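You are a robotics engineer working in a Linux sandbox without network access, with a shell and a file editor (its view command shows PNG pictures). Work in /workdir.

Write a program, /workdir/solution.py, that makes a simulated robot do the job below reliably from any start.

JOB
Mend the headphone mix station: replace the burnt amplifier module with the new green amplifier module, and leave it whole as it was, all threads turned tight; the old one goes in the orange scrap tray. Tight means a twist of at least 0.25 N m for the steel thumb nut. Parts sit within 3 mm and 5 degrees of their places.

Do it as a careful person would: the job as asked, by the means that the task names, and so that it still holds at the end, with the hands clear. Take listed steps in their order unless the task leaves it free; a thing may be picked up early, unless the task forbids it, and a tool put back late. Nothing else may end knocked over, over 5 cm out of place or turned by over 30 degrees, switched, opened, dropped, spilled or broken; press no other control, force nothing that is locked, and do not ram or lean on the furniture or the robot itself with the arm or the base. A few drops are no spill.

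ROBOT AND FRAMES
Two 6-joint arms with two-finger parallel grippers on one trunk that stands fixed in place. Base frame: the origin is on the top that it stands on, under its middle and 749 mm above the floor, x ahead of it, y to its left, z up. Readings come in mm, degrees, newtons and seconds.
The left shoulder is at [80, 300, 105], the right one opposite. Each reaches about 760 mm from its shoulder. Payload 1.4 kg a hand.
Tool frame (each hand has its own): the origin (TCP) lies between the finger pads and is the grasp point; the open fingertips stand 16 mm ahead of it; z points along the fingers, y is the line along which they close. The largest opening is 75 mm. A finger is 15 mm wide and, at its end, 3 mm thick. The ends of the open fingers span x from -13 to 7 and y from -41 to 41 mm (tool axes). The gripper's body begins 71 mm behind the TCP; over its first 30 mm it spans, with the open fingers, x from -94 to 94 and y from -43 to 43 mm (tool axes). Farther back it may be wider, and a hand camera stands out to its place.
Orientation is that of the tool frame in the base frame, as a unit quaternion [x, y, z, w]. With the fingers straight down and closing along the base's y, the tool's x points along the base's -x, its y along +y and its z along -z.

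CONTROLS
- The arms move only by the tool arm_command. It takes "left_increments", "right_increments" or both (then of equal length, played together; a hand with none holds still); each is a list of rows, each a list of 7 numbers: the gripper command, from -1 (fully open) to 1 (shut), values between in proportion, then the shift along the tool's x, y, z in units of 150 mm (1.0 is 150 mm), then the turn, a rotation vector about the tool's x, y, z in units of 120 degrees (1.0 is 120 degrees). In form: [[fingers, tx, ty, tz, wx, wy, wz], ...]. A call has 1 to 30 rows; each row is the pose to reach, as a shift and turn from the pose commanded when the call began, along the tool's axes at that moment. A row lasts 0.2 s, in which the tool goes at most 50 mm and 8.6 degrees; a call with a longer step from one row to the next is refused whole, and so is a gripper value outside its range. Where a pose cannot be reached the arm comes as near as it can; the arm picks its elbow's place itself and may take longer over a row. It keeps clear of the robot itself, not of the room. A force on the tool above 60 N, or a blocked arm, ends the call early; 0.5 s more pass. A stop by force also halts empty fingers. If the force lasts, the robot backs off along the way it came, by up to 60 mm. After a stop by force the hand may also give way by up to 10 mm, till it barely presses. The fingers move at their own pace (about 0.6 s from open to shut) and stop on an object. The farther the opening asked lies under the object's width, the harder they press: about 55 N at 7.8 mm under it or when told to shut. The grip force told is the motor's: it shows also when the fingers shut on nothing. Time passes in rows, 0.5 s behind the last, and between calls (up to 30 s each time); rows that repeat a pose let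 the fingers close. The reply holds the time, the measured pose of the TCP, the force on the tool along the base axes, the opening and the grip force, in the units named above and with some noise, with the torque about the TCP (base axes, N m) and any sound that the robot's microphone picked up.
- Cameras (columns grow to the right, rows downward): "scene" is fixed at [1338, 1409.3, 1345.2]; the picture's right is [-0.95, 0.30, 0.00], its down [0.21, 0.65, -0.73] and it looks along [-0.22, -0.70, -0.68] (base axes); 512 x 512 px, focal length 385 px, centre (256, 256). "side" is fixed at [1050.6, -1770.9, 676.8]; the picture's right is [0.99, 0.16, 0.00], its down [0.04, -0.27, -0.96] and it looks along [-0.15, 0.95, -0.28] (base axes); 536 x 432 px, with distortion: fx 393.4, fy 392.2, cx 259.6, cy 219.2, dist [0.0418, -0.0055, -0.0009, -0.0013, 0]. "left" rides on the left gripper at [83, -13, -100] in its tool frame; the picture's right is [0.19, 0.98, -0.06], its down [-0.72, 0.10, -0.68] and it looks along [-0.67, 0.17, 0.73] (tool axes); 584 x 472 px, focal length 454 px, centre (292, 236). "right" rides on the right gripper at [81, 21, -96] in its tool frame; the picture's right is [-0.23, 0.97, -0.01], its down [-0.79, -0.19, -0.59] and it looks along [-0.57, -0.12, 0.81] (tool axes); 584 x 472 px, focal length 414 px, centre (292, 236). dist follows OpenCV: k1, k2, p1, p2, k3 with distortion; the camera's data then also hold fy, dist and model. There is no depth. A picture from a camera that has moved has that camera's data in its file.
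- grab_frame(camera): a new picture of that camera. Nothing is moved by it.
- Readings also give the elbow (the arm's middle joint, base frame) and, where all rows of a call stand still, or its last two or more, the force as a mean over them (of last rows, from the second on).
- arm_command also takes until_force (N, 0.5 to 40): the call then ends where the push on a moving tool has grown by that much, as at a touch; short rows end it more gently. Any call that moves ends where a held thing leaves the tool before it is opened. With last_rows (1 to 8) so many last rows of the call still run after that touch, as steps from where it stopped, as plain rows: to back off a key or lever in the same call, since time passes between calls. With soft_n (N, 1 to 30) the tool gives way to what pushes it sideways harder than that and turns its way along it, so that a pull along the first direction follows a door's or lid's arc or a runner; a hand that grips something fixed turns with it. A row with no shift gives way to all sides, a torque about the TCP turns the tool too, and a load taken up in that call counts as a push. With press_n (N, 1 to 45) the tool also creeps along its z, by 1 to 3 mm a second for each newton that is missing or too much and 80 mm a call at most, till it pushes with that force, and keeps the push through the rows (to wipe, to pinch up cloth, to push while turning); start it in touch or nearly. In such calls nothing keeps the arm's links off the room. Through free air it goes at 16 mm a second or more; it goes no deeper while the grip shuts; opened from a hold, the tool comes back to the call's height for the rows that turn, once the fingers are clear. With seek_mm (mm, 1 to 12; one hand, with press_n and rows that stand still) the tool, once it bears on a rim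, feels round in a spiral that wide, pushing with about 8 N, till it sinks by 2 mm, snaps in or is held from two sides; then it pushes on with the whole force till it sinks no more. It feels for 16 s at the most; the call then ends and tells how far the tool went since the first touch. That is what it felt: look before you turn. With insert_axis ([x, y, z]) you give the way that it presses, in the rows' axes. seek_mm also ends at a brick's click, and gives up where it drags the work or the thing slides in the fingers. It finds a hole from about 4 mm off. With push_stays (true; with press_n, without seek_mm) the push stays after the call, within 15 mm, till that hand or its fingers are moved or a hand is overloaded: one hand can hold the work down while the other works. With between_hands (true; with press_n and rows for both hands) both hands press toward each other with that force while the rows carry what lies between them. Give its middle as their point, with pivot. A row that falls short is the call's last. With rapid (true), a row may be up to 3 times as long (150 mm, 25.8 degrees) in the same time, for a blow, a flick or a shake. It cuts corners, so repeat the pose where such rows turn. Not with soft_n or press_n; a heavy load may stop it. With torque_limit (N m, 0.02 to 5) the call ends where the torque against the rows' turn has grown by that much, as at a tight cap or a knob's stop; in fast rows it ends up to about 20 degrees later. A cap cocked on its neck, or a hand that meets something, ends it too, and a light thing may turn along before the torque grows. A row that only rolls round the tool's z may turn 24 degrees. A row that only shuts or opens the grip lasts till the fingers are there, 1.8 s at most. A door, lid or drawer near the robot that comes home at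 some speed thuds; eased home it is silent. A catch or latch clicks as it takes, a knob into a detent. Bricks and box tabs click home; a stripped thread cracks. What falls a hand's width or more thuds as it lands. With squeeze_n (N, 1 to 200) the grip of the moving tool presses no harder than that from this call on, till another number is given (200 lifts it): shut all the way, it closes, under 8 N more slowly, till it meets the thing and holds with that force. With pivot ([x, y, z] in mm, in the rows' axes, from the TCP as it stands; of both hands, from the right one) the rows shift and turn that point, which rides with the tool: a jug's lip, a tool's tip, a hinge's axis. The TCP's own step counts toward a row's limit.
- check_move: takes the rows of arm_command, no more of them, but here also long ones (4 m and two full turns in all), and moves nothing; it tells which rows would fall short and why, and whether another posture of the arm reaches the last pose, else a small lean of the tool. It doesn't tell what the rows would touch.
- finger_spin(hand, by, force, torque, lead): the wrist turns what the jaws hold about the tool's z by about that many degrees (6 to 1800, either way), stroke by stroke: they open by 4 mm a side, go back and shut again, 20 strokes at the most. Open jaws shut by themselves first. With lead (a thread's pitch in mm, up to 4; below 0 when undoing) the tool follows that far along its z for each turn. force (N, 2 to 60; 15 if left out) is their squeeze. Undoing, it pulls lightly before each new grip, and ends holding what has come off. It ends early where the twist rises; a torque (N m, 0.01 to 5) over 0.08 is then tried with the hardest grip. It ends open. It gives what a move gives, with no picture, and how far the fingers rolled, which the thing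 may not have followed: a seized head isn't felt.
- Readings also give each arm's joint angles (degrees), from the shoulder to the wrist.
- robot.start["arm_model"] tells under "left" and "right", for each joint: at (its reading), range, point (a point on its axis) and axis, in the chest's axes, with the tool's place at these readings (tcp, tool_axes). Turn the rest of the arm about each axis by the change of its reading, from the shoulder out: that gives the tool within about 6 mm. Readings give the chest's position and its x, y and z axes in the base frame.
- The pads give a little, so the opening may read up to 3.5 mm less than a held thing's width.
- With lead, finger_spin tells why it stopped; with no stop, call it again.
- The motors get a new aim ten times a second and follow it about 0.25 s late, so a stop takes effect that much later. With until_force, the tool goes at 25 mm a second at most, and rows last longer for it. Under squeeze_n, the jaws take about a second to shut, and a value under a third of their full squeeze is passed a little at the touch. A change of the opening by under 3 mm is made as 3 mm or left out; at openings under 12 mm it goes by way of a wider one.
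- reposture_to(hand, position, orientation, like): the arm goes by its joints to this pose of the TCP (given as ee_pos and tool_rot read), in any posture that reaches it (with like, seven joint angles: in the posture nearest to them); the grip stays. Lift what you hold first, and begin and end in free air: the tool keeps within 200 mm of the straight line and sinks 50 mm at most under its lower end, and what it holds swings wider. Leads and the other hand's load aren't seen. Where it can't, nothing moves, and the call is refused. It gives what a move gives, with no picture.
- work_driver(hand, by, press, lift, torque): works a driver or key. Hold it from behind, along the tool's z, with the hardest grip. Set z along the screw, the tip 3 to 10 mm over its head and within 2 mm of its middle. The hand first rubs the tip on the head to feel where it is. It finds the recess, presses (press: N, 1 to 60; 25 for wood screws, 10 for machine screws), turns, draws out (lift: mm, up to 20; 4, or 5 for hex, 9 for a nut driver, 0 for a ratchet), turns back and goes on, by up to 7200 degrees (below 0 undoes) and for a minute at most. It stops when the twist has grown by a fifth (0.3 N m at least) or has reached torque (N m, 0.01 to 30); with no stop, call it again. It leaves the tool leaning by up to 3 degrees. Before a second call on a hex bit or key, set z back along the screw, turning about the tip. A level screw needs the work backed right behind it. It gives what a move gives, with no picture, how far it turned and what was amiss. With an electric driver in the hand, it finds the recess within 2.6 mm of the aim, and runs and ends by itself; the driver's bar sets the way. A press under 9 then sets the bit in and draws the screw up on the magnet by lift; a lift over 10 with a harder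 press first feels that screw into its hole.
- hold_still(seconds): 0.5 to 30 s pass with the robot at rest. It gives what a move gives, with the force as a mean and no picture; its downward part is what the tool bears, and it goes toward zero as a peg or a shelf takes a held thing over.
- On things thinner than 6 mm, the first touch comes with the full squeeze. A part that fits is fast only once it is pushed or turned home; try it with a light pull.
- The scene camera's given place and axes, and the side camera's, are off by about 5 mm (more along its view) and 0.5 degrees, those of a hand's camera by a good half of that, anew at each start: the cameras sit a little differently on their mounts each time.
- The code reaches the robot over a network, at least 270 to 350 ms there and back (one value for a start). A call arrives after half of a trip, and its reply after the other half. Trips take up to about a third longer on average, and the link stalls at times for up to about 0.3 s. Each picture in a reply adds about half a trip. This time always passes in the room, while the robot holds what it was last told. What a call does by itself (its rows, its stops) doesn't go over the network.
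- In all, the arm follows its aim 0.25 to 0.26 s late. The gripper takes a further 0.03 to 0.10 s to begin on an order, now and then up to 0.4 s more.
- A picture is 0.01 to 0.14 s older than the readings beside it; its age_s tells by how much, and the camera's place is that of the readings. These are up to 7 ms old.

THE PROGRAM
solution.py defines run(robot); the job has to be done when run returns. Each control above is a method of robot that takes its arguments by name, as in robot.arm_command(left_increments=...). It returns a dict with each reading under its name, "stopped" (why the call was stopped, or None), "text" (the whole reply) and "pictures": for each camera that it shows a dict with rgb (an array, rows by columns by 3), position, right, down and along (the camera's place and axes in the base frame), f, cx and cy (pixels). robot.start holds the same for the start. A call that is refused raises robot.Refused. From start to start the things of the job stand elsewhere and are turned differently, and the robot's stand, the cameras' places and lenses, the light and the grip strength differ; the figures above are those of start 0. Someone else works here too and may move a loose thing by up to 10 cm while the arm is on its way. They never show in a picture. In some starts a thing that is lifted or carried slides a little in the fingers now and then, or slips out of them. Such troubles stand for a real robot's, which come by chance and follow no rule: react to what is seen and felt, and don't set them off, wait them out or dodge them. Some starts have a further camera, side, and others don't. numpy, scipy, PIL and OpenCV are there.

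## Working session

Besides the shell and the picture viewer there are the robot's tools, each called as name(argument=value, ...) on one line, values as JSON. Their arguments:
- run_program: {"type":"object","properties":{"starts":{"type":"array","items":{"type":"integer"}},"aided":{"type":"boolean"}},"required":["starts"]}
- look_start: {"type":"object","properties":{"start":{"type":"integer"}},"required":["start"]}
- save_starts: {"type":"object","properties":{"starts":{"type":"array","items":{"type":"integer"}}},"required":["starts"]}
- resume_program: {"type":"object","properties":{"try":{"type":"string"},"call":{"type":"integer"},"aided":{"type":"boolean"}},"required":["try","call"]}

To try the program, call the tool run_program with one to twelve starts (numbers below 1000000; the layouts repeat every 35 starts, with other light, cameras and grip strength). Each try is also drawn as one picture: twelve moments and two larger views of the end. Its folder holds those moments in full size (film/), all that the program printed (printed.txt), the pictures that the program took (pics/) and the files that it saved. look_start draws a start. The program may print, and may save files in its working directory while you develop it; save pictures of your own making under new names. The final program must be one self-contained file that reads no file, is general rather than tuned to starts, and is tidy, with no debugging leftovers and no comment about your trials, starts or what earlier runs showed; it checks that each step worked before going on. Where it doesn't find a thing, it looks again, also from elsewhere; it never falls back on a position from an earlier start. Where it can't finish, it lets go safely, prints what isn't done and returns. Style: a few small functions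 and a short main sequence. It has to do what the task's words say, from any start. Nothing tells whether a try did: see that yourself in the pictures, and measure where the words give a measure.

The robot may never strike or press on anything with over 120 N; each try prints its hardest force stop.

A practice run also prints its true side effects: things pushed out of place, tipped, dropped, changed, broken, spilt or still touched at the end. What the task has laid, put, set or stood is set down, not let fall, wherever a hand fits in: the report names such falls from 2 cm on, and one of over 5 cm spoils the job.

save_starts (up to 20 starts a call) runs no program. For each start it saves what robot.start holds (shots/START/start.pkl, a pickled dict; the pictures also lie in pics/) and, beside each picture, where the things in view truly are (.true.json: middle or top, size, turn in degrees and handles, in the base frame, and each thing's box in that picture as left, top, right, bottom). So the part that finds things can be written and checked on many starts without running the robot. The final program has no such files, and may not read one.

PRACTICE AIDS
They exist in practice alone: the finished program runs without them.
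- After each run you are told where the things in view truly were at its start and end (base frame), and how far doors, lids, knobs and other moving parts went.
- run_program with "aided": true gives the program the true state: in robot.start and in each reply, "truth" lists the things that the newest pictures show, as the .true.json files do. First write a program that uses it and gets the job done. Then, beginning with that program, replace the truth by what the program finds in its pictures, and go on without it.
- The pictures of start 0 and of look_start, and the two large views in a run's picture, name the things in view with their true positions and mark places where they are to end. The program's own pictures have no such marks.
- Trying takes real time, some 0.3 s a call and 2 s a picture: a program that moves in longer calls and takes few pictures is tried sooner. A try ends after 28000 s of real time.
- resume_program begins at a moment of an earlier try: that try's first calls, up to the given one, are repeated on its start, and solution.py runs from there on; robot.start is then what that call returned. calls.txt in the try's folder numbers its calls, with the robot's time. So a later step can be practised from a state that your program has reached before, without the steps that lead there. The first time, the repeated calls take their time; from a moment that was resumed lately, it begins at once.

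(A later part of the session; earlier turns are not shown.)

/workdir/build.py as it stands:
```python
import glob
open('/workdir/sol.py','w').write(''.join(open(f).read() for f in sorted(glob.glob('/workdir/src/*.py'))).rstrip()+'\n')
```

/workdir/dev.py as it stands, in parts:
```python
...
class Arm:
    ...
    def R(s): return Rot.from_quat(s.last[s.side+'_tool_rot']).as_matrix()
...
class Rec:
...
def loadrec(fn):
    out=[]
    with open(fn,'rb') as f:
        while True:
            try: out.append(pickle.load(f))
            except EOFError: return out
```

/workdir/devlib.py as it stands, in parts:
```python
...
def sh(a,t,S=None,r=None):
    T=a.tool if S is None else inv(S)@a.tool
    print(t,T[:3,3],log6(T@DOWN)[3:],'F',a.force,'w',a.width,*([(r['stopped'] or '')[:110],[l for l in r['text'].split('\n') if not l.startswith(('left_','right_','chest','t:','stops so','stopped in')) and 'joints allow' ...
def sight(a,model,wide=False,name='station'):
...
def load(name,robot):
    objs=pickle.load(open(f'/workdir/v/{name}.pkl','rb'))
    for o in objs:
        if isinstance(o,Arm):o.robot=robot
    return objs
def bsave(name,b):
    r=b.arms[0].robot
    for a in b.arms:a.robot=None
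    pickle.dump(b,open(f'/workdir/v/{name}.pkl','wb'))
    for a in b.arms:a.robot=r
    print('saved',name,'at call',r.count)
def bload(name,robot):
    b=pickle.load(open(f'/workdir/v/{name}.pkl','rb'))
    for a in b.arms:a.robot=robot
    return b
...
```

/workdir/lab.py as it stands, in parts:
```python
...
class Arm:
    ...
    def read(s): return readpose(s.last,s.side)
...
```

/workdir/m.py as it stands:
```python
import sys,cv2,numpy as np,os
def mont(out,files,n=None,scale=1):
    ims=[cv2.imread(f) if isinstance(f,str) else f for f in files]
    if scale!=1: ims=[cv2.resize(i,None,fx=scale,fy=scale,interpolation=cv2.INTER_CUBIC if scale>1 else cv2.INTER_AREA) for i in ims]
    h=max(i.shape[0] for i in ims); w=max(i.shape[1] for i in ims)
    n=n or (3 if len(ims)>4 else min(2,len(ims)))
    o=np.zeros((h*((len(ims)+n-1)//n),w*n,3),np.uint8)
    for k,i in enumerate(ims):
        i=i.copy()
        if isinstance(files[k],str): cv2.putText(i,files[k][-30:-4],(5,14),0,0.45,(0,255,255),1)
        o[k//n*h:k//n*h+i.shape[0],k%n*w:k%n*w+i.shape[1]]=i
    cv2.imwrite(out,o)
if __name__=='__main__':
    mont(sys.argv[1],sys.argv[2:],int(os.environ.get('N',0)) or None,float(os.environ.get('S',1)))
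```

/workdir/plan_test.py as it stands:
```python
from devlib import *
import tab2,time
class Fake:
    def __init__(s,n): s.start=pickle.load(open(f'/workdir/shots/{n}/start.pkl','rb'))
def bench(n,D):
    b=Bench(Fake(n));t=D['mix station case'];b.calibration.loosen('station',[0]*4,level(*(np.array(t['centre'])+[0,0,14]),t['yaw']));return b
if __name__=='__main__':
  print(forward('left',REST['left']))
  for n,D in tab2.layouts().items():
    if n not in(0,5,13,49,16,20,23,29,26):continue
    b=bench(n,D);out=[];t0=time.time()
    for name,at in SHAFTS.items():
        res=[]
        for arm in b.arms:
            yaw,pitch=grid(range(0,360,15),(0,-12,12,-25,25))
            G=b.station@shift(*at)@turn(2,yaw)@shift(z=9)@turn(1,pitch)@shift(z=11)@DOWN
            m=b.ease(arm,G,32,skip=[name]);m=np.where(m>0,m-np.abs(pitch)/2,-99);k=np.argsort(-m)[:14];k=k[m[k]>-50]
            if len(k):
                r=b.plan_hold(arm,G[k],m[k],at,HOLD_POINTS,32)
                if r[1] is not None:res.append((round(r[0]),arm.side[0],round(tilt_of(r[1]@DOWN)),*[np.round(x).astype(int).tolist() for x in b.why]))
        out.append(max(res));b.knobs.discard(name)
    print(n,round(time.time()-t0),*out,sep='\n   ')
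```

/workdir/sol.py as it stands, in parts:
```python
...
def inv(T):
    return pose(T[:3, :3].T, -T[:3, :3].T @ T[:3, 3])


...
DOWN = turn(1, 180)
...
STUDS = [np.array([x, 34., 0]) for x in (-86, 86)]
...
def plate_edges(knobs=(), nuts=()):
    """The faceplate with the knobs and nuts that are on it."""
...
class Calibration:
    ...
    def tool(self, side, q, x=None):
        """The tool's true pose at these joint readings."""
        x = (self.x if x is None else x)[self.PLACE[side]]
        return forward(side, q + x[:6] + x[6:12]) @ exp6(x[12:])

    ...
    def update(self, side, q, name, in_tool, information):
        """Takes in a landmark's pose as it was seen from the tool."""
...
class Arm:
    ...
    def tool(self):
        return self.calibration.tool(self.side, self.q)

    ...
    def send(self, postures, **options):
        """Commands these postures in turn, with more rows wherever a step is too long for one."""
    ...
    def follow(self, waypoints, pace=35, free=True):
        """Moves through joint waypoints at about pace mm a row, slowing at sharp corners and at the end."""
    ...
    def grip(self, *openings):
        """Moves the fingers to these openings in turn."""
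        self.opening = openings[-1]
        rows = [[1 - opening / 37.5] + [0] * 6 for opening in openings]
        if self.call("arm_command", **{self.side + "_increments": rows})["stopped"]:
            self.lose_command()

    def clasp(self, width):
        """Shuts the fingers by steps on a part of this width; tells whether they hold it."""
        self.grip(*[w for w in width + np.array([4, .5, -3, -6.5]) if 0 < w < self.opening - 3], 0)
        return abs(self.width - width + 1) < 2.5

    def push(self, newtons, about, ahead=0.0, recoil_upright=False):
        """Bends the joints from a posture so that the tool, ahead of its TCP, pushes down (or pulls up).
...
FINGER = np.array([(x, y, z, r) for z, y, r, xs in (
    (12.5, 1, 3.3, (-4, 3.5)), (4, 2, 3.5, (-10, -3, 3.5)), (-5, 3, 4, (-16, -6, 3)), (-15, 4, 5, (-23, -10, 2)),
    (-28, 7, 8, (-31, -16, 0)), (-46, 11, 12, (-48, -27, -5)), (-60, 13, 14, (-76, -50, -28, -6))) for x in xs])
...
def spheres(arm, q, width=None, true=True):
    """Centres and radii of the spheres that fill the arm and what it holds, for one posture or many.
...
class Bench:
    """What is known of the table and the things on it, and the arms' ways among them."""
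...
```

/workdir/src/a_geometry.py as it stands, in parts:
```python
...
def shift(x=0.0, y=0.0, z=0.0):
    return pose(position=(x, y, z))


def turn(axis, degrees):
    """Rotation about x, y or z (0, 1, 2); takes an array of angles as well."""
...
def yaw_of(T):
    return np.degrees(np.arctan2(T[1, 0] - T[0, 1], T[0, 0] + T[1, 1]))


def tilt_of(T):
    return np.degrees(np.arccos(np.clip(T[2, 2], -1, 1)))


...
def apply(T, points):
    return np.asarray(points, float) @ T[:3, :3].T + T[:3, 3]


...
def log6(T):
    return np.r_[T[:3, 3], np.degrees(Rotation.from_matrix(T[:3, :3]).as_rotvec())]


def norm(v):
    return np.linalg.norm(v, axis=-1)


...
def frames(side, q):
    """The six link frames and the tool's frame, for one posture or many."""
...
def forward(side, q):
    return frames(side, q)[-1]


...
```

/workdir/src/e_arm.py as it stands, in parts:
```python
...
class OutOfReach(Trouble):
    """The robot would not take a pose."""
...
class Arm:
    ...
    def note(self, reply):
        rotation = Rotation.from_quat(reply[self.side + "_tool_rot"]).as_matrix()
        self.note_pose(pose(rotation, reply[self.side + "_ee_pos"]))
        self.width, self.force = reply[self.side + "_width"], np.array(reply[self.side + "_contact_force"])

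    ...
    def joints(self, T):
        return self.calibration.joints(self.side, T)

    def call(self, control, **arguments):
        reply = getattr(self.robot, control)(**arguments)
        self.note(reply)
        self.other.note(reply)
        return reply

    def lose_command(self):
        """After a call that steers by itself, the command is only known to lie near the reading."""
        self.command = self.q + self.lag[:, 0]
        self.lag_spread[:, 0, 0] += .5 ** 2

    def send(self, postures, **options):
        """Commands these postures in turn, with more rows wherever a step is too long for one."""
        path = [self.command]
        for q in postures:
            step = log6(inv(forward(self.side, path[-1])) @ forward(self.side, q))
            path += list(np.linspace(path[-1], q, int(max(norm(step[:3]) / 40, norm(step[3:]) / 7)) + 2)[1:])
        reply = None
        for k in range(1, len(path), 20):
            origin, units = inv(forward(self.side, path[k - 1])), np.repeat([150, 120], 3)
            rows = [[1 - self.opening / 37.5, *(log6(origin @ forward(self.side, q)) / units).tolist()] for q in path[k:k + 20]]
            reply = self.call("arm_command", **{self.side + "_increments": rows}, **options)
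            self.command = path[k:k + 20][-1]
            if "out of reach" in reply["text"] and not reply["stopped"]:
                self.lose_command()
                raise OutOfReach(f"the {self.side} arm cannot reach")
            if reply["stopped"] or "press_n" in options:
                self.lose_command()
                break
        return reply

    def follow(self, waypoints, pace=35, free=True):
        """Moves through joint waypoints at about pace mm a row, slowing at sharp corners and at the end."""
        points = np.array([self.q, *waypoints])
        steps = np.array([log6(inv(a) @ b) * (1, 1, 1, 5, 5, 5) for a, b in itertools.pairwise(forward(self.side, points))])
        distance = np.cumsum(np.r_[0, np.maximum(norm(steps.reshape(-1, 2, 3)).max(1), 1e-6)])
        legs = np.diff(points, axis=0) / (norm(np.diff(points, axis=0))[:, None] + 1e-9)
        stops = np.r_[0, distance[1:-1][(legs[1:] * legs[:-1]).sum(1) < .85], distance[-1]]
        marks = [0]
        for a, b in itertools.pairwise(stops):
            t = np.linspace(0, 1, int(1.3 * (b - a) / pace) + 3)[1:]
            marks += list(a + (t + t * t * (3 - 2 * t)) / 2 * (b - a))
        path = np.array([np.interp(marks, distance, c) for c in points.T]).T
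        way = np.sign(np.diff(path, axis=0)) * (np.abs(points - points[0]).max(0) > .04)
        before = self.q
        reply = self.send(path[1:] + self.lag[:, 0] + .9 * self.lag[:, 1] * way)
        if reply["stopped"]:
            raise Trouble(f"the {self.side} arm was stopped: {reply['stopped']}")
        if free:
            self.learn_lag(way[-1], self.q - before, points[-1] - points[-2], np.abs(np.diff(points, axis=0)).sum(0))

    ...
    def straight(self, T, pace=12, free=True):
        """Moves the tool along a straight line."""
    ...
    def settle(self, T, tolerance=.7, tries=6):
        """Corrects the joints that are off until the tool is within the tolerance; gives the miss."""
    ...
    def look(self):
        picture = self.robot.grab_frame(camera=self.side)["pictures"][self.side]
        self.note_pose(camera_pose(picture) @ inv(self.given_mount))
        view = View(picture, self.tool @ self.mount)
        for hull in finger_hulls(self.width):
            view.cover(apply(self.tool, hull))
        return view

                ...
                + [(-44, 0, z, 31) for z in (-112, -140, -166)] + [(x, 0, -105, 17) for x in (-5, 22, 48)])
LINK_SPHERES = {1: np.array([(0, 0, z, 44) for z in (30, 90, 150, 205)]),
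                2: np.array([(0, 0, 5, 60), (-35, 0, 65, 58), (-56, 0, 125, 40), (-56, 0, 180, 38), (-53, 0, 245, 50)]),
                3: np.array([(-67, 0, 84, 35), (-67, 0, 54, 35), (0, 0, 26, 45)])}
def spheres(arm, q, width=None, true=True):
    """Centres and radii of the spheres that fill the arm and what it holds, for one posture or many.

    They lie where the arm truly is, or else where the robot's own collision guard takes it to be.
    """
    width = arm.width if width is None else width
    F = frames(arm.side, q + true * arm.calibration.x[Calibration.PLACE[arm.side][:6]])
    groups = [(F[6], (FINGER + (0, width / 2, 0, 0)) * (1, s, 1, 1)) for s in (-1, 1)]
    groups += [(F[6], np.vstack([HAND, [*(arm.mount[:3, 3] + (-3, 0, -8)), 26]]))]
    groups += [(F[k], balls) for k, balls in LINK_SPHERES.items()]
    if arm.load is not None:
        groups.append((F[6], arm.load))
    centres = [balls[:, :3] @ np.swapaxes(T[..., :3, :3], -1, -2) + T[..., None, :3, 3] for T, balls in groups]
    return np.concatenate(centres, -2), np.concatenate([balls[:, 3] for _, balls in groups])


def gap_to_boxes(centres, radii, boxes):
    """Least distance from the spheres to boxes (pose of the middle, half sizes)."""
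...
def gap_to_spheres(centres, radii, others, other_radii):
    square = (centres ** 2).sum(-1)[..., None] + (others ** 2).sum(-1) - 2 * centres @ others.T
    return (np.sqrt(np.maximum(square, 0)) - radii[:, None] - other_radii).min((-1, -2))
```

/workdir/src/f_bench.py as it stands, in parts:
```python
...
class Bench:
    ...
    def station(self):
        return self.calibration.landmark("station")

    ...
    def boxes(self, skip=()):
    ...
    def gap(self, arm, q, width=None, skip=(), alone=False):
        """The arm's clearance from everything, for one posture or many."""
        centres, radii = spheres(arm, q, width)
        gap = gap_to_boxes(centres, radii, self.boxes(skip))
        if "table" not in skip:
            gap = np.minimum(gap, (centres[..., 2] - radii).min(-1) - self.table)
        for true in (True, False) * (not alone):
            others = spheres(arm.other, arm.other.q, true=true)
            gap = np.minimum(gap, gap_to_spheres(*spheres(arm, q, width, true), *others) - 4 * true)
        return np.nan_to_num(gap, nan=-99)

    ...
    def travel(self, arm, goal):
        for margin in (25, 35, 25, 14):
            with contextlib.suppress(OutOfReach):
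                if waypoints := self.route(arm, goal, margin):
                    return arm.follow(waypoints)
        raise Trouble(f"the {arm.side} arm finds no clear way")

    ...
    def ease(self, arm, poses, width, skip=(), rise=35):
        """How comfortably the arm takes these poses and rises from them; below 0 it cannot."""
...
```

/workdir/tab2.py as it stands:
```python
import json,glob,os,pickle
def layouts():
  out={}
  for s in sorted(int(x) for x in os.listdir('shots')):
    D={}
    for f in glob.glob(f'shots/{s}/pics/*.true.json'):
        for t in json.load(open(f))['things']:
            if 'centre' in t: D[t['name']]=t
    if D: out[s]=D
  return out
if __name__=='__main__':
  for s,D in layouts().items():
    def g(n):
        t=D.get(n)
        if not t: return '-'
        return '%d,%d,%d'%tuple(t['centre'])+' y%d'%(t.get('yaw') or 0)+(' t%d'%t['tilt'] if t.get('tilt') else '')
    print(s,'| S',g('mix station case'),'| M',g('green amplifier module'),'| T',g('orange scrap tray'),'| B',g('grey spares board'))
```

```bash
cd /workdir && cat > own.py <<'E'
from devlib import *
import re,collections
from plan_test import Fake
data=pickle.load(open('runs/023_start0/guard.pkl','rb'))
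b=Bench(Fake(0));AR={a.side:a for a in b.arms}
names=['f']*(2*len(FINGER))+['slide']*9+['motor']*3+['brk']*3+['cam']
st=collections.defaultdict(list);cnt=collections.Counter()
for B,qs,t in data:
    m=re.search(r'row (\d+).*?\(row \d+: ([^;]*);',t)
    cnt[m and m[2][:40]]+=1
    if m and ('body' not in m[2] or int(m[1])<2):continue
    k=int(m[1])-1 if m else len(qs)
    q=(qs[k]+qs[k-1])/2 if m else qs[-1]
    c,r=spheres(AR[B],q,20);c,r=c[:len(names)],r[:len(names)];F=frames(B,q)
    l=apply(inv(F[1]),c);d1=np.hypot(norm(l[:,:2]),l[:,2]-l[:,2].clip(0,264))-r
    l0=apply(inv(F[0]),c);d0=np.hypot(norm(l0[:,:2]),l0[:,2]-l0[:,2].clip(-100,0))-r
    d=np.c_[d0,d1];i,j=np.unravel_index(d.argmin(),d.shape)
    st[bool(m),names[i],j,B].append((d.min(),*(l0,l)[j][i]))
print(cnt)
for k,v in sorted(st.items()):v=np.array(v);print(k,len(v),np.percentile(v[:,0],[0,10,50,90,100]).round(),v[v[:,0].argmax(),1:].round())
E
python own.py
```

```text
Counter({"the arm would meet the robot's body": 236, None: 163, 'joint 6 at its end (1 is at the shoulder': 1})
(False, 'brk', np.int64(1), 'left') 3 [47. 48. 52. 75. 81.] [ 79. -56. -12.]
(False, 'brk', np.int64(1), 'right') 5 [39. 44. 68. 73. 75.] [ 77.  48. -13.]
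(False, 'cam', np.int64(1), 'left') 34 [ 30.  36.  49.  78. 115.] [115.  82. 127.]
(False, 'cam', np.int64(1), 'right') 34 [ 29.  38.  49.  82. 110.] [110. -79. 125.]
(False, 'f', np.int64(0), 'left') 1 [64. 64. 64. 64. 64.] [  66.   -6. -111.]
(False, 'f', np.int64(1), 'left') 37 [ 47.  51.  73.  99. 111.] [113. -49.  43.]
(False, 'f', np.int64(1), 'right') 29 [ 48.  51.  64. 106. 129.] [126.  40.   3.]
(False, 'slide', np.int64(1), 'left') 11 [54. 58. 66. 70. 81.] [ 92. -12. -33.]
(False, 'slide', np.int64(1), 'right') 9 [51. 58. 66. 81. 84.] [ 95.   6. -34.]
(True, 'brk', np.int64(1), 'left') 1 [46. 46. 46. 46. 46.] [ 47. -42.  26.]
(True, 'brk', np.int64(1), 'right') 1 [75. 75. 75. 75. 75.] [77. 50. 20.]
(True, 'cam', np.int64(1), 'left') 65 [15. 27. 36. 42. 48.] [ 39. -63.  23.]
(True, 'cam', np.int64(1), 'right') 85 [20. 27. 35. 43. 48.] [ 39. -63.  58.]
(True, 'f', np.int64(0), 'left') 1 [66. 66. 66. 66. 66.] [  69.   -6. -102.]
(True, 'f', np.int64(1), 'left') 41 [41. 43. 47. 53. 65.] [ 72.  24. -20.]
(True, 'f', np.int64(1), 'right') 39 [40. 44. 48. 51. 62.] [ 74.   1. -20.]
(True, 'slide', np.int64(1), 'left') 2 [58. 60. 64. 68. 69.] [ 83. -21. -12.]
(True, 'slide', np.int64(1), 'right') 1 [87. 87. 87. 87. 87.] [100. -19. -21.]
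```

```bash
cd /workdir && python - <<'E'
p='src/e_arm.py';s=open(p).read()
s=s.replace("LINK_SPHERES = {1: np.array([(0, 0, z, 44) for z in (30, 90, 150, 205)]),","LINK_SPHERES = {1: np.array([(0, 0, -20, 56), (0, 0, 35, 48), (0, 0, 90, 46), (0, 0, 150, 46), (0, 0, 205, 46)]),")
s=s.replace('''    groups += [(F[k], balls) for k, balls in LINK_SPHERES.items()]
    if arm.load is not None:
        groups.append((F[6], arm.load))
''','''    if arm.load is not None:
        groups.append((F[6], arm.load))
    groups += [(F[k], balls) for k, balls in LINK_SPHERES.items()]
''')
s=s.replace("    square = (centres ** 2).sum(-1)[..., None] + (others ** 2).sum(-1) - 2 * centres @ others.T","    square = (centres ** 2).sum(-1)[..., None] + (others ** 2).sum(-1)[..., None, :] - 2 * centres @ np.swapaxes(others, -1, -2)")
s=s.rstrip()+'''


def gap_to_itself(centres, radii):
    """Least distance of the hand from its own upper arm."""
    return gap_to_spheres(centres[..., :-13, :], radii[:-13], centres[..., -13:-8, :], radii[-13:-8])


'''
open(p,'w').write(s)
p='src/f_bench.py';s=open(p).read()
s=s.replace("        gap = gap_to_boxes(centres, radii, self.boxes(skip))","        gap = np.minimum(gap_to_boxes(centres, radii, self.boxes(skip)), gap_to_itself(centres, radii))")
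open(p,'w').write(s)
E
python build.py; cat > solution.py <<'E'
import sys,os; sys.path.insert(0,'/workdir')
from devlib import *
def run(robot):
    robot=Rec(robot);robot.count=178;b=bload('knobs_off',robot);L,R=b.arms
    for k,at in list(enumerate(STUDS))[::-1]:
        M=plate_edges(b.knobs,b.nuts)
        yaws=np.arange(0,360,10);G0=b.station@shift(*at)@shift(z=21)@turn(2,yaws)@DOWN
        e=b.ease(R,G0,34,[k]);print(e.round(),R.joints(G0)[:,5].round())
        y=yaws[np.argmax(e-np.abs(np.nan_to_num(R.joints(G0)[:,5]))/30)]
        G=lambda z:b.station@shift(*at)@shift(z=21+z)@turn(2,y)@DOWN
        b.travel(R,R.joints(G(25)));S=sight(R,M);R.straight(G(0));S=sight(R,M);R.settle(G(0));sh(R,'nut',S@shift(*at))
        bsave('nut',b)
        for i in range(2):
            r=R.call('finger_spin',hand='right',by=-720,force=40,lead=-1);R.lose_command();sh(R,'spin',S@shift(*at),r);print(r['t']);R.look()
        break
E
python - <<'E'
import sys,time;sys.path.insert(0,'/workdir')
from devlib import *
class F: 
    count=0
b=bload('knobs_off',F());L,R=b.arms
for k,at in enumerate(STUDS):
    yaws=np.arange(0,360,10);G0=b.station@shift(*at)@shift(z=21)@turn(2,yaws)@DOWN
    for a in b.arms:print(b.ease(a,G0,34,[k]).round(),a.joints(G0)[:,5].round())
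E
```

```text
[-99. -99. -99. -99. -99. -99. -99. -99. -99. -99. -99. -99. -99. -99. -99. -99. -99. -99. -99. -99. -99. -99. -99. -99. -99. -99. -99. -99. -99. -99. -99. -99. -99. -99. -99. -99.] [-163. -174.  176.  165.  154.  143.  133.  122.  112.  102.   92.   82.   72.   62.   52.   43.   33.   24.   15.    5.   -4.  -13.  -23.  -32.  -42.  -51.  -61.  -70.  -80.  -90. -100. -110. -121. -131. -142. -152.]
[  8.   7.   4. -99. -99. -99. -99. -99. -99. -99. -99. -99. -99. -99. -99. -99. -99.   3.   7.   8.   9.  10.  11.  11.  12.  12. -99. -99. -99. -99. -99. -99. -99.  11.  10.   9.] [ -68.  -77.  -87.  -97. -107. -119. -131. -144. -159. -173.  172.  157.  142.  129.  117.  105.   94.   84.   75.   66.   57.   49.   41.   33.   25.   17.   10.    2.   -5.  -13.  -20.  -28.  -35.  -43.  -51.  -60.]
[-99. -99. -99. -99. -99. -99. -99. -99. -99.   9.   7.   5. -99. -99. -99. -99. -99. -99. -99. -99. -99. -99. -99. -99. -99. -99. -99. -99. -99. -99.   6.   8.   8. -99. -99. -99.] [-155. -166. -177.  172.  161.  150.  139.  128.  118.  107.   97.   87.   77.   68.   58.   48.   39.   30.   21.   11.    2.   -7.  -16.  -25.  -34.  -44.  -53.  -62.  -72.  -82.  -92. -102. -112. -122. -133. -144.]
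[ 16.  16.  16.  16.  16.  16.  16.  16.  14. -99. -99. -99. -99. -99. -99. -99. -99. -99. -99. -99.   7.  16.  16.  16.  16.  16.  16.  16.  16.  16.  16.  16.  16.  16.  16.  16.] [ -31.  -40.  -49.  -58.  -67.  -76.  -86.  -96. -106. -117. -128. -139. -151. -163. -176.  172.  160.  147.  136.  124.  113.  102.   92.   82.   72.   63.   54.   45.   36.   28.   19.   11.    2.   -6.  -14.  -23.]
```

resume_program(try="runs/022_start0", call=178)

```text
start 0: the program ran to its end; ended at 478 s after 9 calls; force stops 0; side effects: mix nut1 is still touched; picture: runs/024_start0/film.png
truly, at the start (base frame, mm): mix station case middle [244.0, -215.0, 20.0], turned 85.0 degrees; mix station faceplate middle [244.0, -215.0, 42.0], turned 85.0 degrees; green amplifier module middle [336.0, 318.0, 12.0], turned 138.0 degrees; steel thumb nut middle [203.0, -298.0, 41.0], turned 85.0 degrees; steel thumb nut middle [218.0, -127.0, 41.0], turned 85.0 degrees; red level knob middle [269.0, -302.0, 46.0], turned 85.0 degrees; yellow level knob middle [273.0, -260.0, 46.0], turned 85.0 degrees; green level knob middle [276.0, -218.0, 46.0], turned 85.0 degrees; blue level knob middle [280.0, -176.0, 46.0], turned 85.0 degrees; white level knob middle [283.0, -134.0, 46.0], turned 85.0 degrees; orange scrap tray top [218.0, 227.0, 4.0], turned -89.0 degrees; grey spares board middle [255.0, 248.0, -1.0], turned 105.0 degrees; orange scrap tray middle [218.0, 227.0, 11.0], turned -89.0 degrees; blue album cassette middle [237.0, -356.0, -272.0], turned -172.0 degrees; black stylus scale middle [275.0, 219.0, -296.0], turned 98.0 degrees; pink polishing cloth middle [95.0, -600.0, 9.0], its own corners [[110.0, -711.0, -8.0], [89.0, -618.0, -9.0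], [3.0, -545.0, -9.0], [192.0, -581.0, -9.0]], 32% lying open
truly, at the end (base frame, mm): mix station case middle [245.0, -215.0, 20.0], turned 86.0 degrees; mix station faceplate middle [245.0, -215.0, 42.0], turned 86.0 degrees; green amplifier module middle [336.0, 318.0, 12.0], turned 138.0 degrees; steel thumb nut middle [204.0, -298.0, 41.0], turned 86.0 degrees; steel thumb nut middle [217.0, -126.0, 41.0], turned -138.0 degrees; red level knob middle [414.0, -293.0, 2.0], turned 91.0 degrees; yellow level knob middle [413.0, -339.0, 2.0], turned -178.0 degrees; green level knob middle [416.0, -389.0, 2.0], turned -178.0 degrees; blue level knob middle [410.0, -239.0, 2.0], turned 169.0 degrees; orange scrap tray top [218.0, 227.0, 4.0], turned -89.0 degrees; grey spares board middle [255.0, 248.0, -1.0], turned 105.0 degrees; orange scrap tray middle [218.0, 227.0, 11.0], turned -89.0 degrees; silver record weight middle [288.0, -116.0, -288.0], turned 95.0 degrees; yellow kids t-shirt middle [-21.0, 518.0, 22.0], its own corners (two of the hem, then the upper outer ends) [[58.0, 526.0, -8.0], [-13.0, 515.0, -8.0], [-74.0, 615.0, -8.0], [37.0, 444.0, -8.0]], the middle of its top edge [-105.0, 537.0, -5.0], 20% lying open; green bubble level middle [284.0, -21.0, -296.0], turned 91.0 degrees; blue album cassette middle [237.0, -356.0, -272.0], turned -172.0 degrees
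[ 16.  16.  16.  16.  16.  16.  16.  16.  14. -99. -99. -99. -99. -99. -99. -99. -99. -99. -99. -99.   7.  16.  16.  16.  16.  16.  16.  16.  16.  16.  16.  16.  16.  16.  16.  16.] [ -31.  -40.  -49.  -58.  -67.  -76.  -86.  -96. -106. -117. -128. -139. -151. -163. -176.  172.  160.  147.  136.  124.  113.  102.   92.   82.   72.   63.   54.   45.   36.   28.   19.   11.    2.   -6.  -14.  -23.]
nut [-0.36  0.11 21.76] [ -0.08   0.03 -40.14] F [2.1 2.  0.1] w 33.9
saved nut at call 183
spin [-0.09 -0.2  18.13] [-0.53 -0.35 66.16] F [ 0.1 -0.6  0.5] w 75.0  ['fingers rolled: -140.0', 'strokes: 4']
440.6
spin [ 1.    1.98 16.88] [ 0.29  1.14 91.88] F [3.1 0.7 0.3] w 23.5 the arm has no room for the strokes ['fingers rolled: -3.0', 'strokes: 3', 'stopped: the arm has no room for the strokes']
477.1
```

```bash
cd /workdir && python - <<'E'
import sys,time;sys.path.insert(0,'/workdir')
from devlib import *
rec=loadrec('runs/024_start0/rec.pkl')
for n,k,r in rec[-5:]:
    if n=='finger_spin': print(r['text'],'\n')
E
tail -8 runs/024_start0/calls.txt; N=2 python m.py v/o.png $(ls runs/024_start0/pics/*.png | tail -4)
```

```text
t: 440.6
left_ee_pos: [249.6, 353.5, 204.6]
left_tool_rot: [-0.121, 0.957, 0.048, 0.258]
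left_contact_force: [0.9, 0.4, -0.3]
left_mean force: [-0.02, -0.17, 0.02]
left_torque: [0.0, -0.01, -0.02]
left_width: 0.0
left_gripper_force: 42.3
left_joint angles: [-14.2, -31.3, 0.0, 110.8, 70.0, 91.8, -0.3]
left_elbow: [-52.9, 271.1, 331.1]
right_ee_pos: [210.8, -114.3, 55.7]
right_tool_rot: [0.972, -0.232, 0.005, -0.028]
right_contact_force: [0.1, -0.6, 0.5]
right_mean force: [-0.12, 0.31, 0.1]
right_torque: [0.0, -0.02, -0.02]
right_width: 75.0
right_gripper_force: 0.1
right_joint angles: [61.3, -9.2, 0.0, 129.1, 56.9, 89.7, -91.8]
right_elbow: [49.0, -320.0, 365.8]
chest position: [0.0, 0.1, 105.0]
chest axes: [[1.0, 0.0, 0.0], [0.0, 1.0, 0.0], [0.0, 0.0, 1.0]]
fingers rolled: -140.0
strokes: 4 

t: 477.1
left_ee_pos: [249.6, 353.5, 204.6]
left_tool_rot: [-0.121, 0.957, 0.048, 0.258]
left_contact_force: [0.4, -0.7, 0.3]
left_torque: [0.0, -0.01, 0.01]
left_width: 0.0
left_gripper_force: 42.3
left_joint angles: [-14.2, -31.3, 0.0, 110.8, 70.0, 91.8, -0.3]
left_elbow: [-52.9, 271.1, 331.1]
right_ee_pos: [208.5, -112.7, 55.2]
right_tool_rot: [1.0, -0.01, 0.014, -0.014]
right_contact_force: [3.1, 0.7, 0.3]
right_torque: [-0.03, 0.08, 0.01]
right_width: 23.5
right_gripper_force: 33.0
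right_joint angles: [61.5, -12.4, 0.0, 132.0, 58.2, 90.7, -117.4]
right_elbow: [41.9, -331.9, 362.9]
chest position: [0.0, 0.1, 105.0]
chest axes: [[1.0, 0.0, 0.0], [0.0, 1.0, 0.0], [0.0, 0.0, 1.0]]
fingers rolled: -3.0
strokes: 3
stopped: the arm has no room for the strokes 

180 368.9 s grab_frame
181 370.8 s arm_command
182 371.1 s grab_frame
183 372.6 s arm_command
184 440.6 s finger_spin
185 440.9 s grab_frame
186 477.1 s finger_spin
187 477.4 s grab_frame
```

View /workdir/v/o.png

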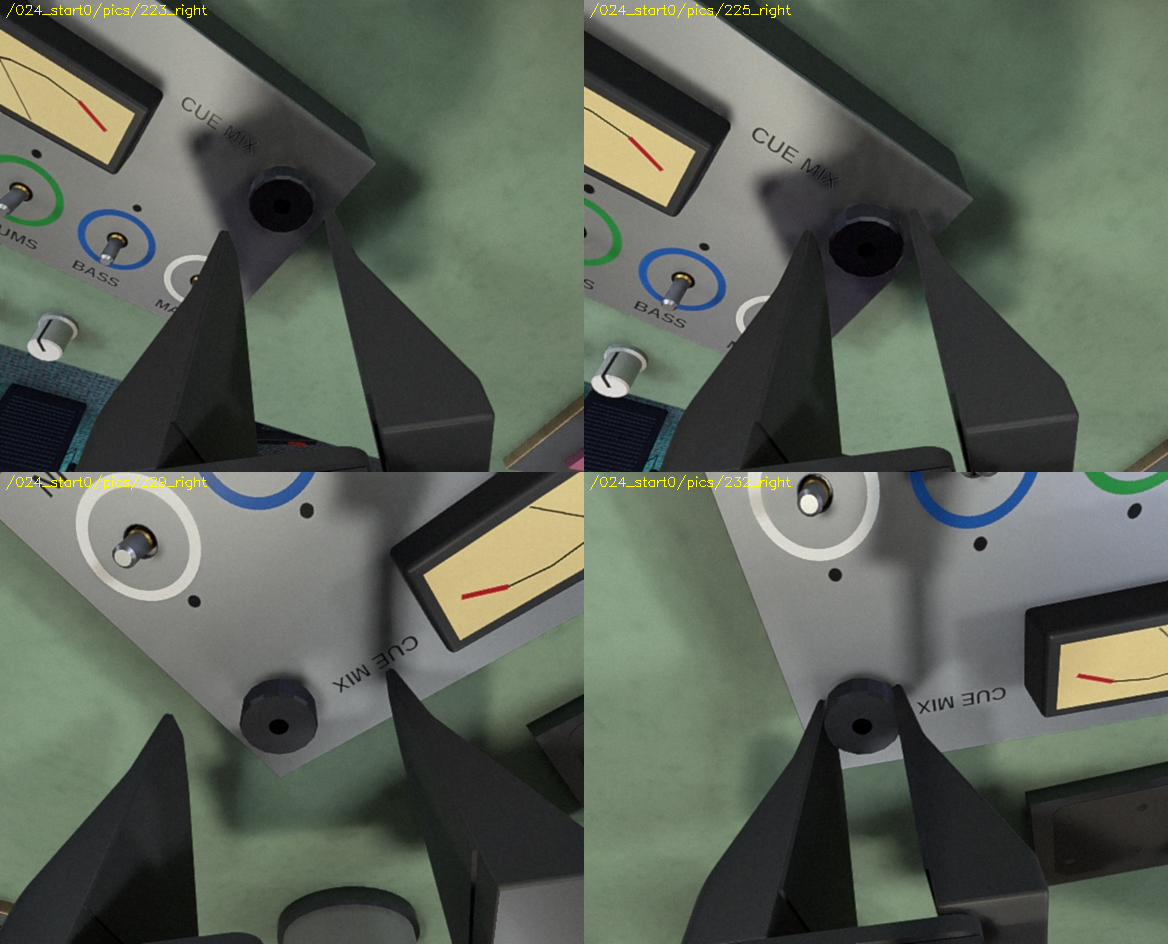

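```bash
cd /workdir && cat >> devlib.py <<'E'
def arc(b,a,at,z0,z1,y0,y1,**k):
    ys=np.linspace(y0,y1,int(abs(y1-y0)/8)+2);zs=np.linspace(z0,z1,len(ys))
    return a.joints(np.array([b.station@shift(*at)@shift(z=z)@turn(2,y)@DOWN for y,z in zip(ys,zs)]))
E
cat > solution.py <<'E'
import sys,os; sys.path.insert(0,'/workdir')
from devlib import *
def run(robot):
    robot=Rec(robot);robot.count=183;b=bload('nut',robot);L,R=b.arms;at=STUDS[1];M=plate_edges(b.knobs,b.nuts)
    N=b.station@shift(*at);y0,y1=-130,60;z=21
    def st(t,r=None):
        T=inv(N)@R.tool;print(t,T[:3,3],round(yaw_of(T@DOWN),1),round(tilt_of(T@DOWN),1),'F',R.force,'Tz',last['right_torque'][2],'j6',round(R.command[5]-R.q[5],2),'w',R.width,last['t'],[l for l in last['text'].split('\n') if 'heard' in l])
    call=R.call;last={}
    def c2(*a,**k):
        r=call(*a,**k);last.update(r);return r
    R.call=c2
    R.follow(arc(b,R,at,z,z,-40,y0));st('back');sight(R,M);N=b.station@shift(*at)
    for i in range(10):
        R.clasp(24);st('clasp')
        if i==0:
            for d in (2,4,6,9):R.send([R.joints(N@shift(z=z)@turn(2,y0+d)@DOWN)+R.lag[:,0]]);st(d)
        R.follow(arc(b,R,at,z,z+.5,y0+(10 if i==0 else 0),y1),free=False);st('turned')
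        q=R.q;z0=R.tool[2,3];R.push(-6,q,0,True);st('pull')
        if R.tool[2,3]>z0+4:break
        R.push(0,q);R.grip(33);z+=.5;R.look()
        R.follow(arc(b,R,at,z,z,y1,y0));st('back')
    R.straight(N@shift(z=50)@turn(2,y1)@DOWN);R.look();del R.call
    b.nuts.discard(1);bsave('nut1off',b)
E
```

```text
(no output)
```

resume_program(try="runs/024_start0", call=183)

```text
start 0: the program crashed; ended at 629 s after 96 calls; force stops 0; side effects: none; picture: runs/025_start0/film.png
truly, at the start (base frame, mm): mix station case middle [244.0, -215.0, 20.0], turned 85.0 degrees; mix station faceplate middle [244.0, -215.0, 42.0], turned 85.0 degrees; green amplifier module middle [336.0, 318.0, 12.0], turned 138.0 degrees; steel thumb nut middle [203.0, -298.0, 41.0], turned 85.0 degrees; steel thumb nut middle [218.0, -127.0, 41.0], turned 85.0 degrees; red level knob middle [269.0, -302.0, 46.0], turned 85.0 degrees; yellow level knob middle [273.0, -260.0, 46.0], turned 85.0 degrees; green level knob middle [276.0, -218.0, 46.0], turned 85.0 degrees; blue level knob middle [280.0, -176.0, 46.0], turned 85.0 degrees; white level knob middle [283.0, -134.0, 46.0], turned 85.0 degrees; orange scrap tray top [218.0, 227.0, 4.0], turned -89.0 degrees; grey spares board middle [255.0, 248.0, -1.0], turned 105.0 degrees; orange scrap tray middle [218.0, 227.0, 11.0], turned -89.0 degrees; blue album cassette middle [237.0, -356.0, -272.0], turned -172.0 degrees; black stylus scale middle [275.0, 219.0, -296.0], turned 98.0 degrees; pink polishing cloth middle [95.0, -600.0, 9.0], its own corners [[110.0, -711.0, -8.0], [89.0, -618.0, -9.0], [3.0, -545.0, -9.0], [192.0, -581.0, -9.0]], 32% lying open
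truly, at the end (base frame, mm): mix station case middle [245.0, -215.0, 20.0], turned 86.0 degrees; mix station faceplate middle [245.0, -215.0, 42.0], turned 86.0 degrees; green amplifier module middle [336.0, 318.0, 12.0], turned 138.0 degrees; steel thumb nut middle [204.0, -298.0, 41.0], turned 86.0 degrees; steel thumb nut middle [217.0, -127.0, 46.0], turned 146.0 degrees; red level knob middle [414.0, -293.0, 2.0], turned 91.0 degrees; yellow level knob middle [413.0, -339.0, 2.0], turned -178.0 degrees; green level knob middle [416.0, -389.0, 2.0], turned -178.0 degrees; blue level knob middle [410.0, -239.0, 2.0], turned 169.0 degrees; white level knob middle [408.0, -188.0, 2.0], turned 122.0 degrees; orange scrap tray top [218.0, 227.0, 4.0], turned -89.0 degrees; grey spares board middle [255.0, 248.0, -1.0], turned 105.0 degrees; orange scrap tray middle [218.0, 227.0, 11.0], turned -89.0 degrees; silver record weight middle [288.0, -116.0, -288.0], turned 95.0 degrees; yellow kids t-shirt middle [-21.0, 518.0, 22.0], its own corners (two of the hem, then the upper outer ends) [[58.0, 526.0, -8.0], [-13.0, 515.0, -8.0], [-74.0, 615.0, -8.0], [37.0, 444.0, -8.0]], the middle of its top edge [-105.0, 537.0, -5.0], 20% lying open; green bubble level middle [284.0, -21.0, -296.0], turned 91.0 degrees
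0.86 23.46] 59.6 0.3 F [ 1.2  3.4 -0.1] Tz -0.07 j6 -0.78 w 24.6 491.5 []
pull [ 0.52  1.56 24.09] 59.5 0.1 F [  1.3  -1.3 -10.8] Tz 0.0 j6 0.2 w 24.6 492.7 []
back [-0.45  1.08 23.31] -129.9 0.1 F [2.2 2.6 0.8] Tz 0.05 j6 0.4 w 32.5 505.2 []
clasp [-0.45  1.19 23.22] -129.9 0.1 F [1.1 1.9 0.7] Tz 0.04 j6 0.46 w 24.6 507.2 []
turned [-0.56 -0.7  24.12] 59.6 0.1 F [0.7 2.9 0.2] Tz -0.08 j6 -0.56 w 24.6 516.7 []
pull [-0.88 -0.44 24.66] 59.7 0.3 F [ 0.5 -0.8 -7.9] Tz 0.02 j6 0.55 w 24.6 517.9 []
back [ 0.51 -0.63 24.07] -129.8 0.3 F [1.  1.6 0.4] Tz 0.04 j6 0.52 w 32.5 530.3 []
clasp [-1.13  0.39 23.56] -129.9 0.2 F [1.5 0.9 0.8] Tz -0.02 j6 0.66 w 24.1 532.2 []
turned [ 0.35  0.33 24.57] 59.7 0.1 F [2.8 3.5 0.7] Tz -0.05 j6 -0.62 w 23.2 541.6 []
pull [-0.35  0.36 25.12] 59.6 0.1 F [ 1.9 -0.5 -9.8] Tz 0.04 j6 0.4 w 23.2 542.9 []
back [-0.63  0.21 24.25] -130.2 0.2 F [2.8 3.1 1.4] Tz 0.03 j6 0.39 w 33.3 554.9 []
clasp [-1.08  0.   24.03] -130.3 0.1 F [1.9 3.  0.2] Tz 0.03 j6 0.45 w 24.1 556.6 []
turned [-0.05  1.5  24.9 ] 59.8 0.4 F [-1.6  0.8  1.1] Tz -0.11 j6 -0.56 w 23.2 566.1 []
pull [ 0.31  1.98 25.67] 59.8 0.3 F [ 1.5  0.8 -8.2] Tz 0.03 j6 0.26 w 23.2 567.3 []
back [-0.62  0.96 25.13] -129.8 0.2 F [1.2 2.1 0.5] Tz 0.05 j6 0.4 w 33.3 579.2 []
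clasp [-0.62  0.86 24.82] -130.2 0.2 F [1.1 1.1 0. ] Tz 0.04 j6 0.05 w 24.1 581.3 []
turned [-0.51  0.1  25.61] 59.8 0.2 F [-1.5 -0.2 -0.1] Tz -0.08 j6 -0.38 w 23.2 590.7 []
pull [-0.51  0.17 26.6 ] 59.8 0.1 F [ 1.1  0.9 -8.7] Tz 0.06 j6 0.36 w 23.2 591.8 []
back [-0.58  1.17 26.6 ] -129.9 0.1 F [-0.1  0.8 -0.3] Tz 0.08 j6 0.46 w 33.3 603.9 []
clasp [-0.39  0.97 26.58] -130.1 0.1 F [1.9 1.8 0.6] Tz 0.0 j6 0.23 w 24.1 605.9 []
turned [ 0.75  0.77 27.14] 59.7 0.5 F [1.  3.5 3. ] Tz -0.05 j6 -0.56 w 23.2 615.3 []
pull [ 0.05  0.9  27.96] 59.6 0.3 F [-0.1 -1.  -9.3] Tz 0.04 j6 0.33 w 23.2 616.5 []
back [ 0.29 -1.33 24.7 ] -130.3 0.1 F [2.5 2.2 0.8] Tz 0.0 j6 0.18 w 33.3 628.7 []
Traceback (most recent call last):
  File "solution.py", line 22, in run
    R.straight(N@shift(z=50)@turn(2,y1)@DOWN);R.look();del R.call
    ~~~~~~~~~~^^^^^^^^^^^^^^^^^^^^^^^^^^^^^^^
  File "/workdir/sol.py", line 569, in straight
    raise OutOfReach(f"the {self.side} arm cannot reach")
sol.OutOfReach: the right arm cannot reach
```

```bash
cd /workdir && head -22 runs/025_start0/printed.txt; python - <<'E'
import cv2,glob
from m import mont
fs=sorted(glob.glob('runs/025_start0/pics/*.png'));print(len(fs))
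mont('v/o.png',[cv2.imread(f)[150:330,180:400] for f in fs[-10:]],5,1.2)
E
```

```text
back [-0.3   0.54 21.91] -130.1 0.2 F [3.8 3.9 0.5] Tz 0.02 j6 0.11 w 33.9 377.5 []
clasp [ 0.42  1.43 21.31] -129.7 0.3 F [0.8 0.9 0.1] Tz -0.05 j6 -0.0 w 23.5 380.1 []
2 [ 0.29  1.11 21.22] -128.5 0.2 F [-4.8 -2.3 -1.5] Tz -0.16 j6 -0.94 w 23.5 381.2 []
4 [ 0.42  1.34 20.97] -126.8 0.4 F [-2.9 -0.8 -0.1] Tz -0.1 j6 -1.2 w 23.2 382.2 []
6 [ 0.78  1.84 21.08] -124.4 0.5 F [ 0.   1.8 -0.5] Tz -0.09 j6 -0.88 w 23.2 383.1 []
9 [ 0.42  2.39 21.13] -121.3 0.2 F [-4.8 -3.3  0.1] Tz -0.11 j6 -0.83 w 23.2 384.2 []
turned [-0.43 -1.7  22.56] 59.9 0.4 F [2.1 1.2 1.1] Tz -0.04 j6 -0.43 w 23.0 392.8 []
pull [-1.43 -1.77 23.33] 59.8 0.6 F [ 1.3 -1.6 -9. ] Tz 0.05 j6 0.15 w 23.0 394.0 []
back [-0.44  0.66 21.01] -129.8 0.1 F [0.8 1.8 0.1] Tz 0.06 j6 0.22 w 33.0 406.1 []
clasp [-0.44  0.77 21.02] -129.8 0.1 F [1.1 1.7 0.4] Tz 0.05 j6 0.27 w 24.1 408.1 []
turned [ 0.52 -0.67 22.21] 59.6 0.1 F [2.1 3.6 0.6] Tz -0.05 j6 -0.9 w 23.2 417.5 []
pull [-0.56 -0.85 22.57] 59.4 0.3 F [-1.  -2.6 -9.8] Tz 0.01 j6 0.1 w 23.2 418.7 []
back [ 0.37 -0.46 22.99] -129.8 0.2 F [ 0.4  1.3 -1.1] Tz 0.07 j6 0.26 w 33.3 430.6 []
clasp [-0.42 -0.2  23.18] -130.2 0.1 F [2.9 2.8 1.5] Tz 0.06 j6 0.07 w 24.1 432.6 []
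turned [ 0.92  0.57 23.89] 59.4 0.3 F [-1.1  1.7  0.7] Tz -0.06 j6 -1.05 w 23.0 442.0 []
pull [ 0.3   0.91 24.52] 59.4 0.3 F [ 2.2  0.  -7.4] Tz 0.0 j6 0.27 w 23.0 443.2 []
back [ 0.24 -1.24 22.84] -129.8 0.3 F [3.1 1.7 0.1] Tz 0.05 j6 0.37 w 33.0 455.3 []
clasp [-0.98 -0.7  22.33] -130.3 0.2 F [1.8 1.2 0.6] Tz 0.06 j6 0.11 w 24.4 457.3 []
turned [ 1.12  0.47 23.4 ] 59.7 0.5 F [2.7 5.  2.2] Tz -0.09 j6 -0.85 w 24.1 466.8 []
pull [ 0.34  0.33 23.75] 59.7 0.2 F [ 1.2 -0.6 -8.4] Tz 0.03 j6 0.48 w 24.1 468.0 []
back [-1.27 -1.38 22.73] -130.1 0.1 F [1.3 2.6 0.5] Tz 0.05 j6 0.64 w 33.0 480.0 []
clasp [-1.12 -1.19 22.7 ] -130.4 0.2 F [1.9 0.9 0.3] Tz 0.03 j6 0.14 w 24.6 482.1 []
11
```

View /workdir/v/o.png

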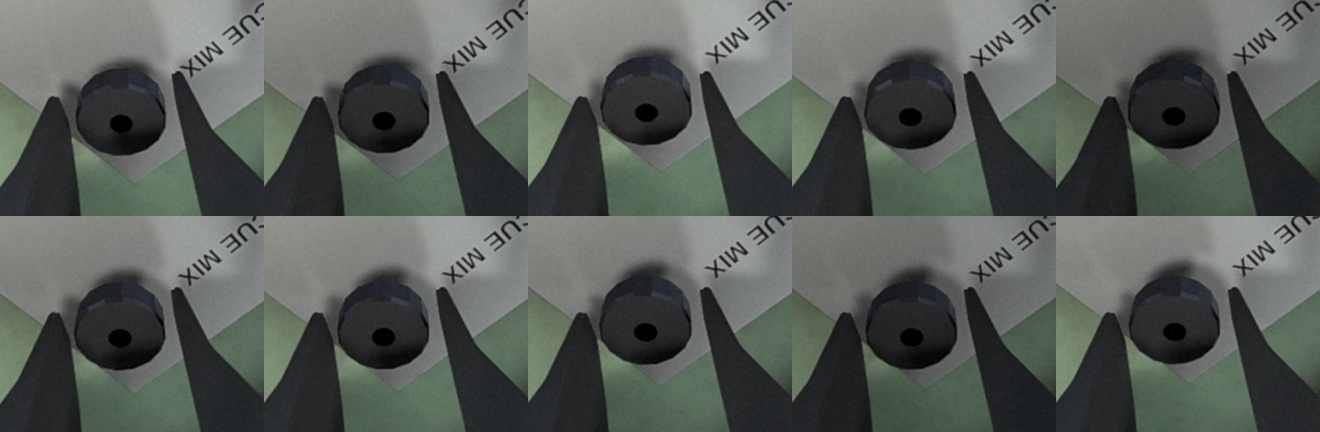

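```bash
cd /workdir && tail -2 runs/025_start0/calls.txt; python - <<'E'
p='src/e_arm.py';s=open(p).read()
old=s[s.index("    def send"):s.index("    def follow")]
new='''    def send(self, postures, openings=None, **options):
        """Commands these postures in turn, with more rows wherever a step is too long for one."""
        path, widths = [self.command], [self.opening]
        longest = np.array([45, 8.2]) * (3 if "rapid" in options else 1)
        for q, opening in zip(postures, itertools.repeat(self.opening) if openings is None else openings):
            step = log6(inv(forward(self.side, path[-1])) @ forward(self.side, q))
            rows = int((norm(step.reshape(2, 3)) / longest).max()) + 1
            path += list(np.linspace(path[-1], q, rows + 1)[1:])
            widths += [opening] * rows
        poses, units, reply = forward(self.side, np.array(path)), np.repeat([150, 120], 3), None
        for part in np.array_split(np.arange(1, len(path)), max((len(path) + 28) // 30, round(np.ptp(path, axis=0).max() / 150 + .5))):
            rows = [[1 - widths[k] / 37.5, *(log6(inv(poses[part[0] - 1]) @ poses[k]) / units).tolist()] for k in part]
            reply = self.call("arm_command", **{self.side + "_increments": rows}, **options)
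            self.command, self.opening = path[part[-1]], widths[part[-1]]
            if "out of reach" in reply["text"] and not reply["stopped"]:
                self.lose_command()
                raise OutOfReach(f"the {self.side} arm cannot reach")
            if reply["stopped"] or "press_n" in options:
                self.lose_command()
                break
        return reply

'''
s=s.replace(old,new);open(p,'w').write(s)
E
python build.py; cat > solution.py <<'E'
import sys,os; sys.path.insert(0,'/workdir')
from devlib import *
def run(robot):
    robot=Rec(robot);robot.count=279;b=bload('nut',robot);L,R=b.arms;at=STUDS[1];M=plate_edges(b.knobs,b.nuts)
    R.note(robot.start);R.lose_command();R.opening=33
    for j in (0,2,3,4,5):
        q=L.command;d=np.eye(6)[j]*(20 if j>2 else 8)*(-1 if j in(2,3) else 1)
        for s in (1,-1):
            q=L.command;L.send([q+s*d,q+2*s*d,q+3*s*d],rapid=True);e=[s*np.sign(d[j])*(L.command-L.q)[j]]
            for i in range(2):L.look();e.append(s*np.sign(d[j])*(L.command-L.q)[j])
            print(j,np.array(e))
    # rotation vectors beyond 180
    T=forward('right',R.command)
    r=robot.check_move(right_increments=[[0,0,0,0,0,0,-a/120] for a in range(20,221,20)]);print(r['text'])
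    bsave('nutb',b)
E
```

```text
278 624.0 s arm_command
279 628.7 s arm_command
```

resume_program(try="runs/025_start0", call=279)

```text
start 0: the program ran to its end; ended at 652 s after 31 calls; force stops 0; side effects: none; picture: runs/026_start0/film.png
truly, at the start (base frame, mm): mix station case middle [244.0, -215.0, 20.0], turned 85.0 degrees; mix station faceplate middle [244.0, -215.0, 42.0], turned 85.0 degrees; green amplifier module middle [336.0, 318.0, 12.0], turned 138.0 degrees; steel thumb nut middle [203.0, -298.0, 41.0], turned 85.0 degrees; steel thumb nut middle [218.0, -127.0, 41.0], turned 85.0 degrees; red level knob middle [269.0, -302.0, 46.0], turned 85.0 degrees; yellow level knob middle [273.0, -260.0, 46.0], turned 85.0 degrees; green level knob middle [276.0, -218.0, 46.0], turned 85.0 degrees; blue level knob middle [280.0, -176.0, 46.0], turned 85.0 degrees; white level knob middle [283.0, -134.0, 46.0], turned 85.0 degrees; orange scrap tray top [218.0, 227.0, 4.0], turned -89.0 degrees; grey spares board middle [255.0, 248.0, -1.0], turned 105.0 degrees; orange scrap tray middle [218.0, 227.0, 11.0], turned -89.0 degrees; blue album cassette middle [237.0, -356.0, -272.0], turned -172.0 degrees; black stylus scale middle [275.0, 219.0, -296.0], turned 98.0 degrees; pink polishing cloth middle [95.0, -600.0, 9.0], its own corners [[110.0, -711.0, -8.0], [89.0, -618.0, -9.0], [3.0, -545.0, -9.0], [192.0, -581.0, -9.0]], 32% lying open
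truly, at the end (base frame, mm): mix station case middle [245.0, -215.0, 20.0], turned 86.0 degrees; mix station faceplate middle [245.0, -215.0, 42.0], turned 86.0 degrees; green amplifier module middle [336.0, 318.0, 12.0], turned 138.0 degrees; steel thumb nut middle [204.0, -298.0, 41.0], turned 86.0 degrees; steel thumb nut middle [217.0, -127.0, 46.0], turned 146.0 degrees; red level knob middle [414.0, -293.0, 2.0], turned 91.0 degrees; yellow level knob middle [413.0, -339.0, 2.0], turned -178.0 degrees; green level knob middle [416.0, -389.0, 2.0], turned -178.0 degrees; blue level knob middle [410.0, -239.0, 2.0], turned 169.0 degrees; white level knob middle [408.0, -188.0, 2.0], turned 122.0 degrees; orange scrap tray top [218.0, 227.0, 4.0], turned -89.0 degrees; grey spares board middle [255.0, 248.0, -1.0], turned 105.0 degrees; orange scrap tray middle [218.0, 227.0, 11.0], turned -89.0 degrees; yellow kids t-shirt middle [-21.0, 518.0, 22.0], its own corners (two of the hem, then the upper outer ends) [[58.0, 526.0, -8.0], [-13.0, 515.0, -8.0], [-74.0, 615.0, -8.0], [37.0, 444.0, -8.0]], the middle of its top edge [-105.0, 537.0, -5.0], 20% lying open; silver record weight middle [288.0, -116.0, -288.0], turned 95.0 degrees; green bubble level middle [284.0, -21.0, -296.0], turned 91.0 degrees
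0 [1.22 1.12 1.15]
0 [-0.64 -0.67 -0.66]
2 [2.44 2.46 2.45]
2 [-0.55 -0.68 -0.68]
3 [0.39 0.23 0.22]
3 [0.21 0.19 0.19]
4 [1.54 1.63 1.64]
4 [-0.39 -0.49 -0.49]
5 [0.66 0.75 0.75]
5 [0.35 0.32 0.32]
every row is in reach
saved nutb at call 310
```

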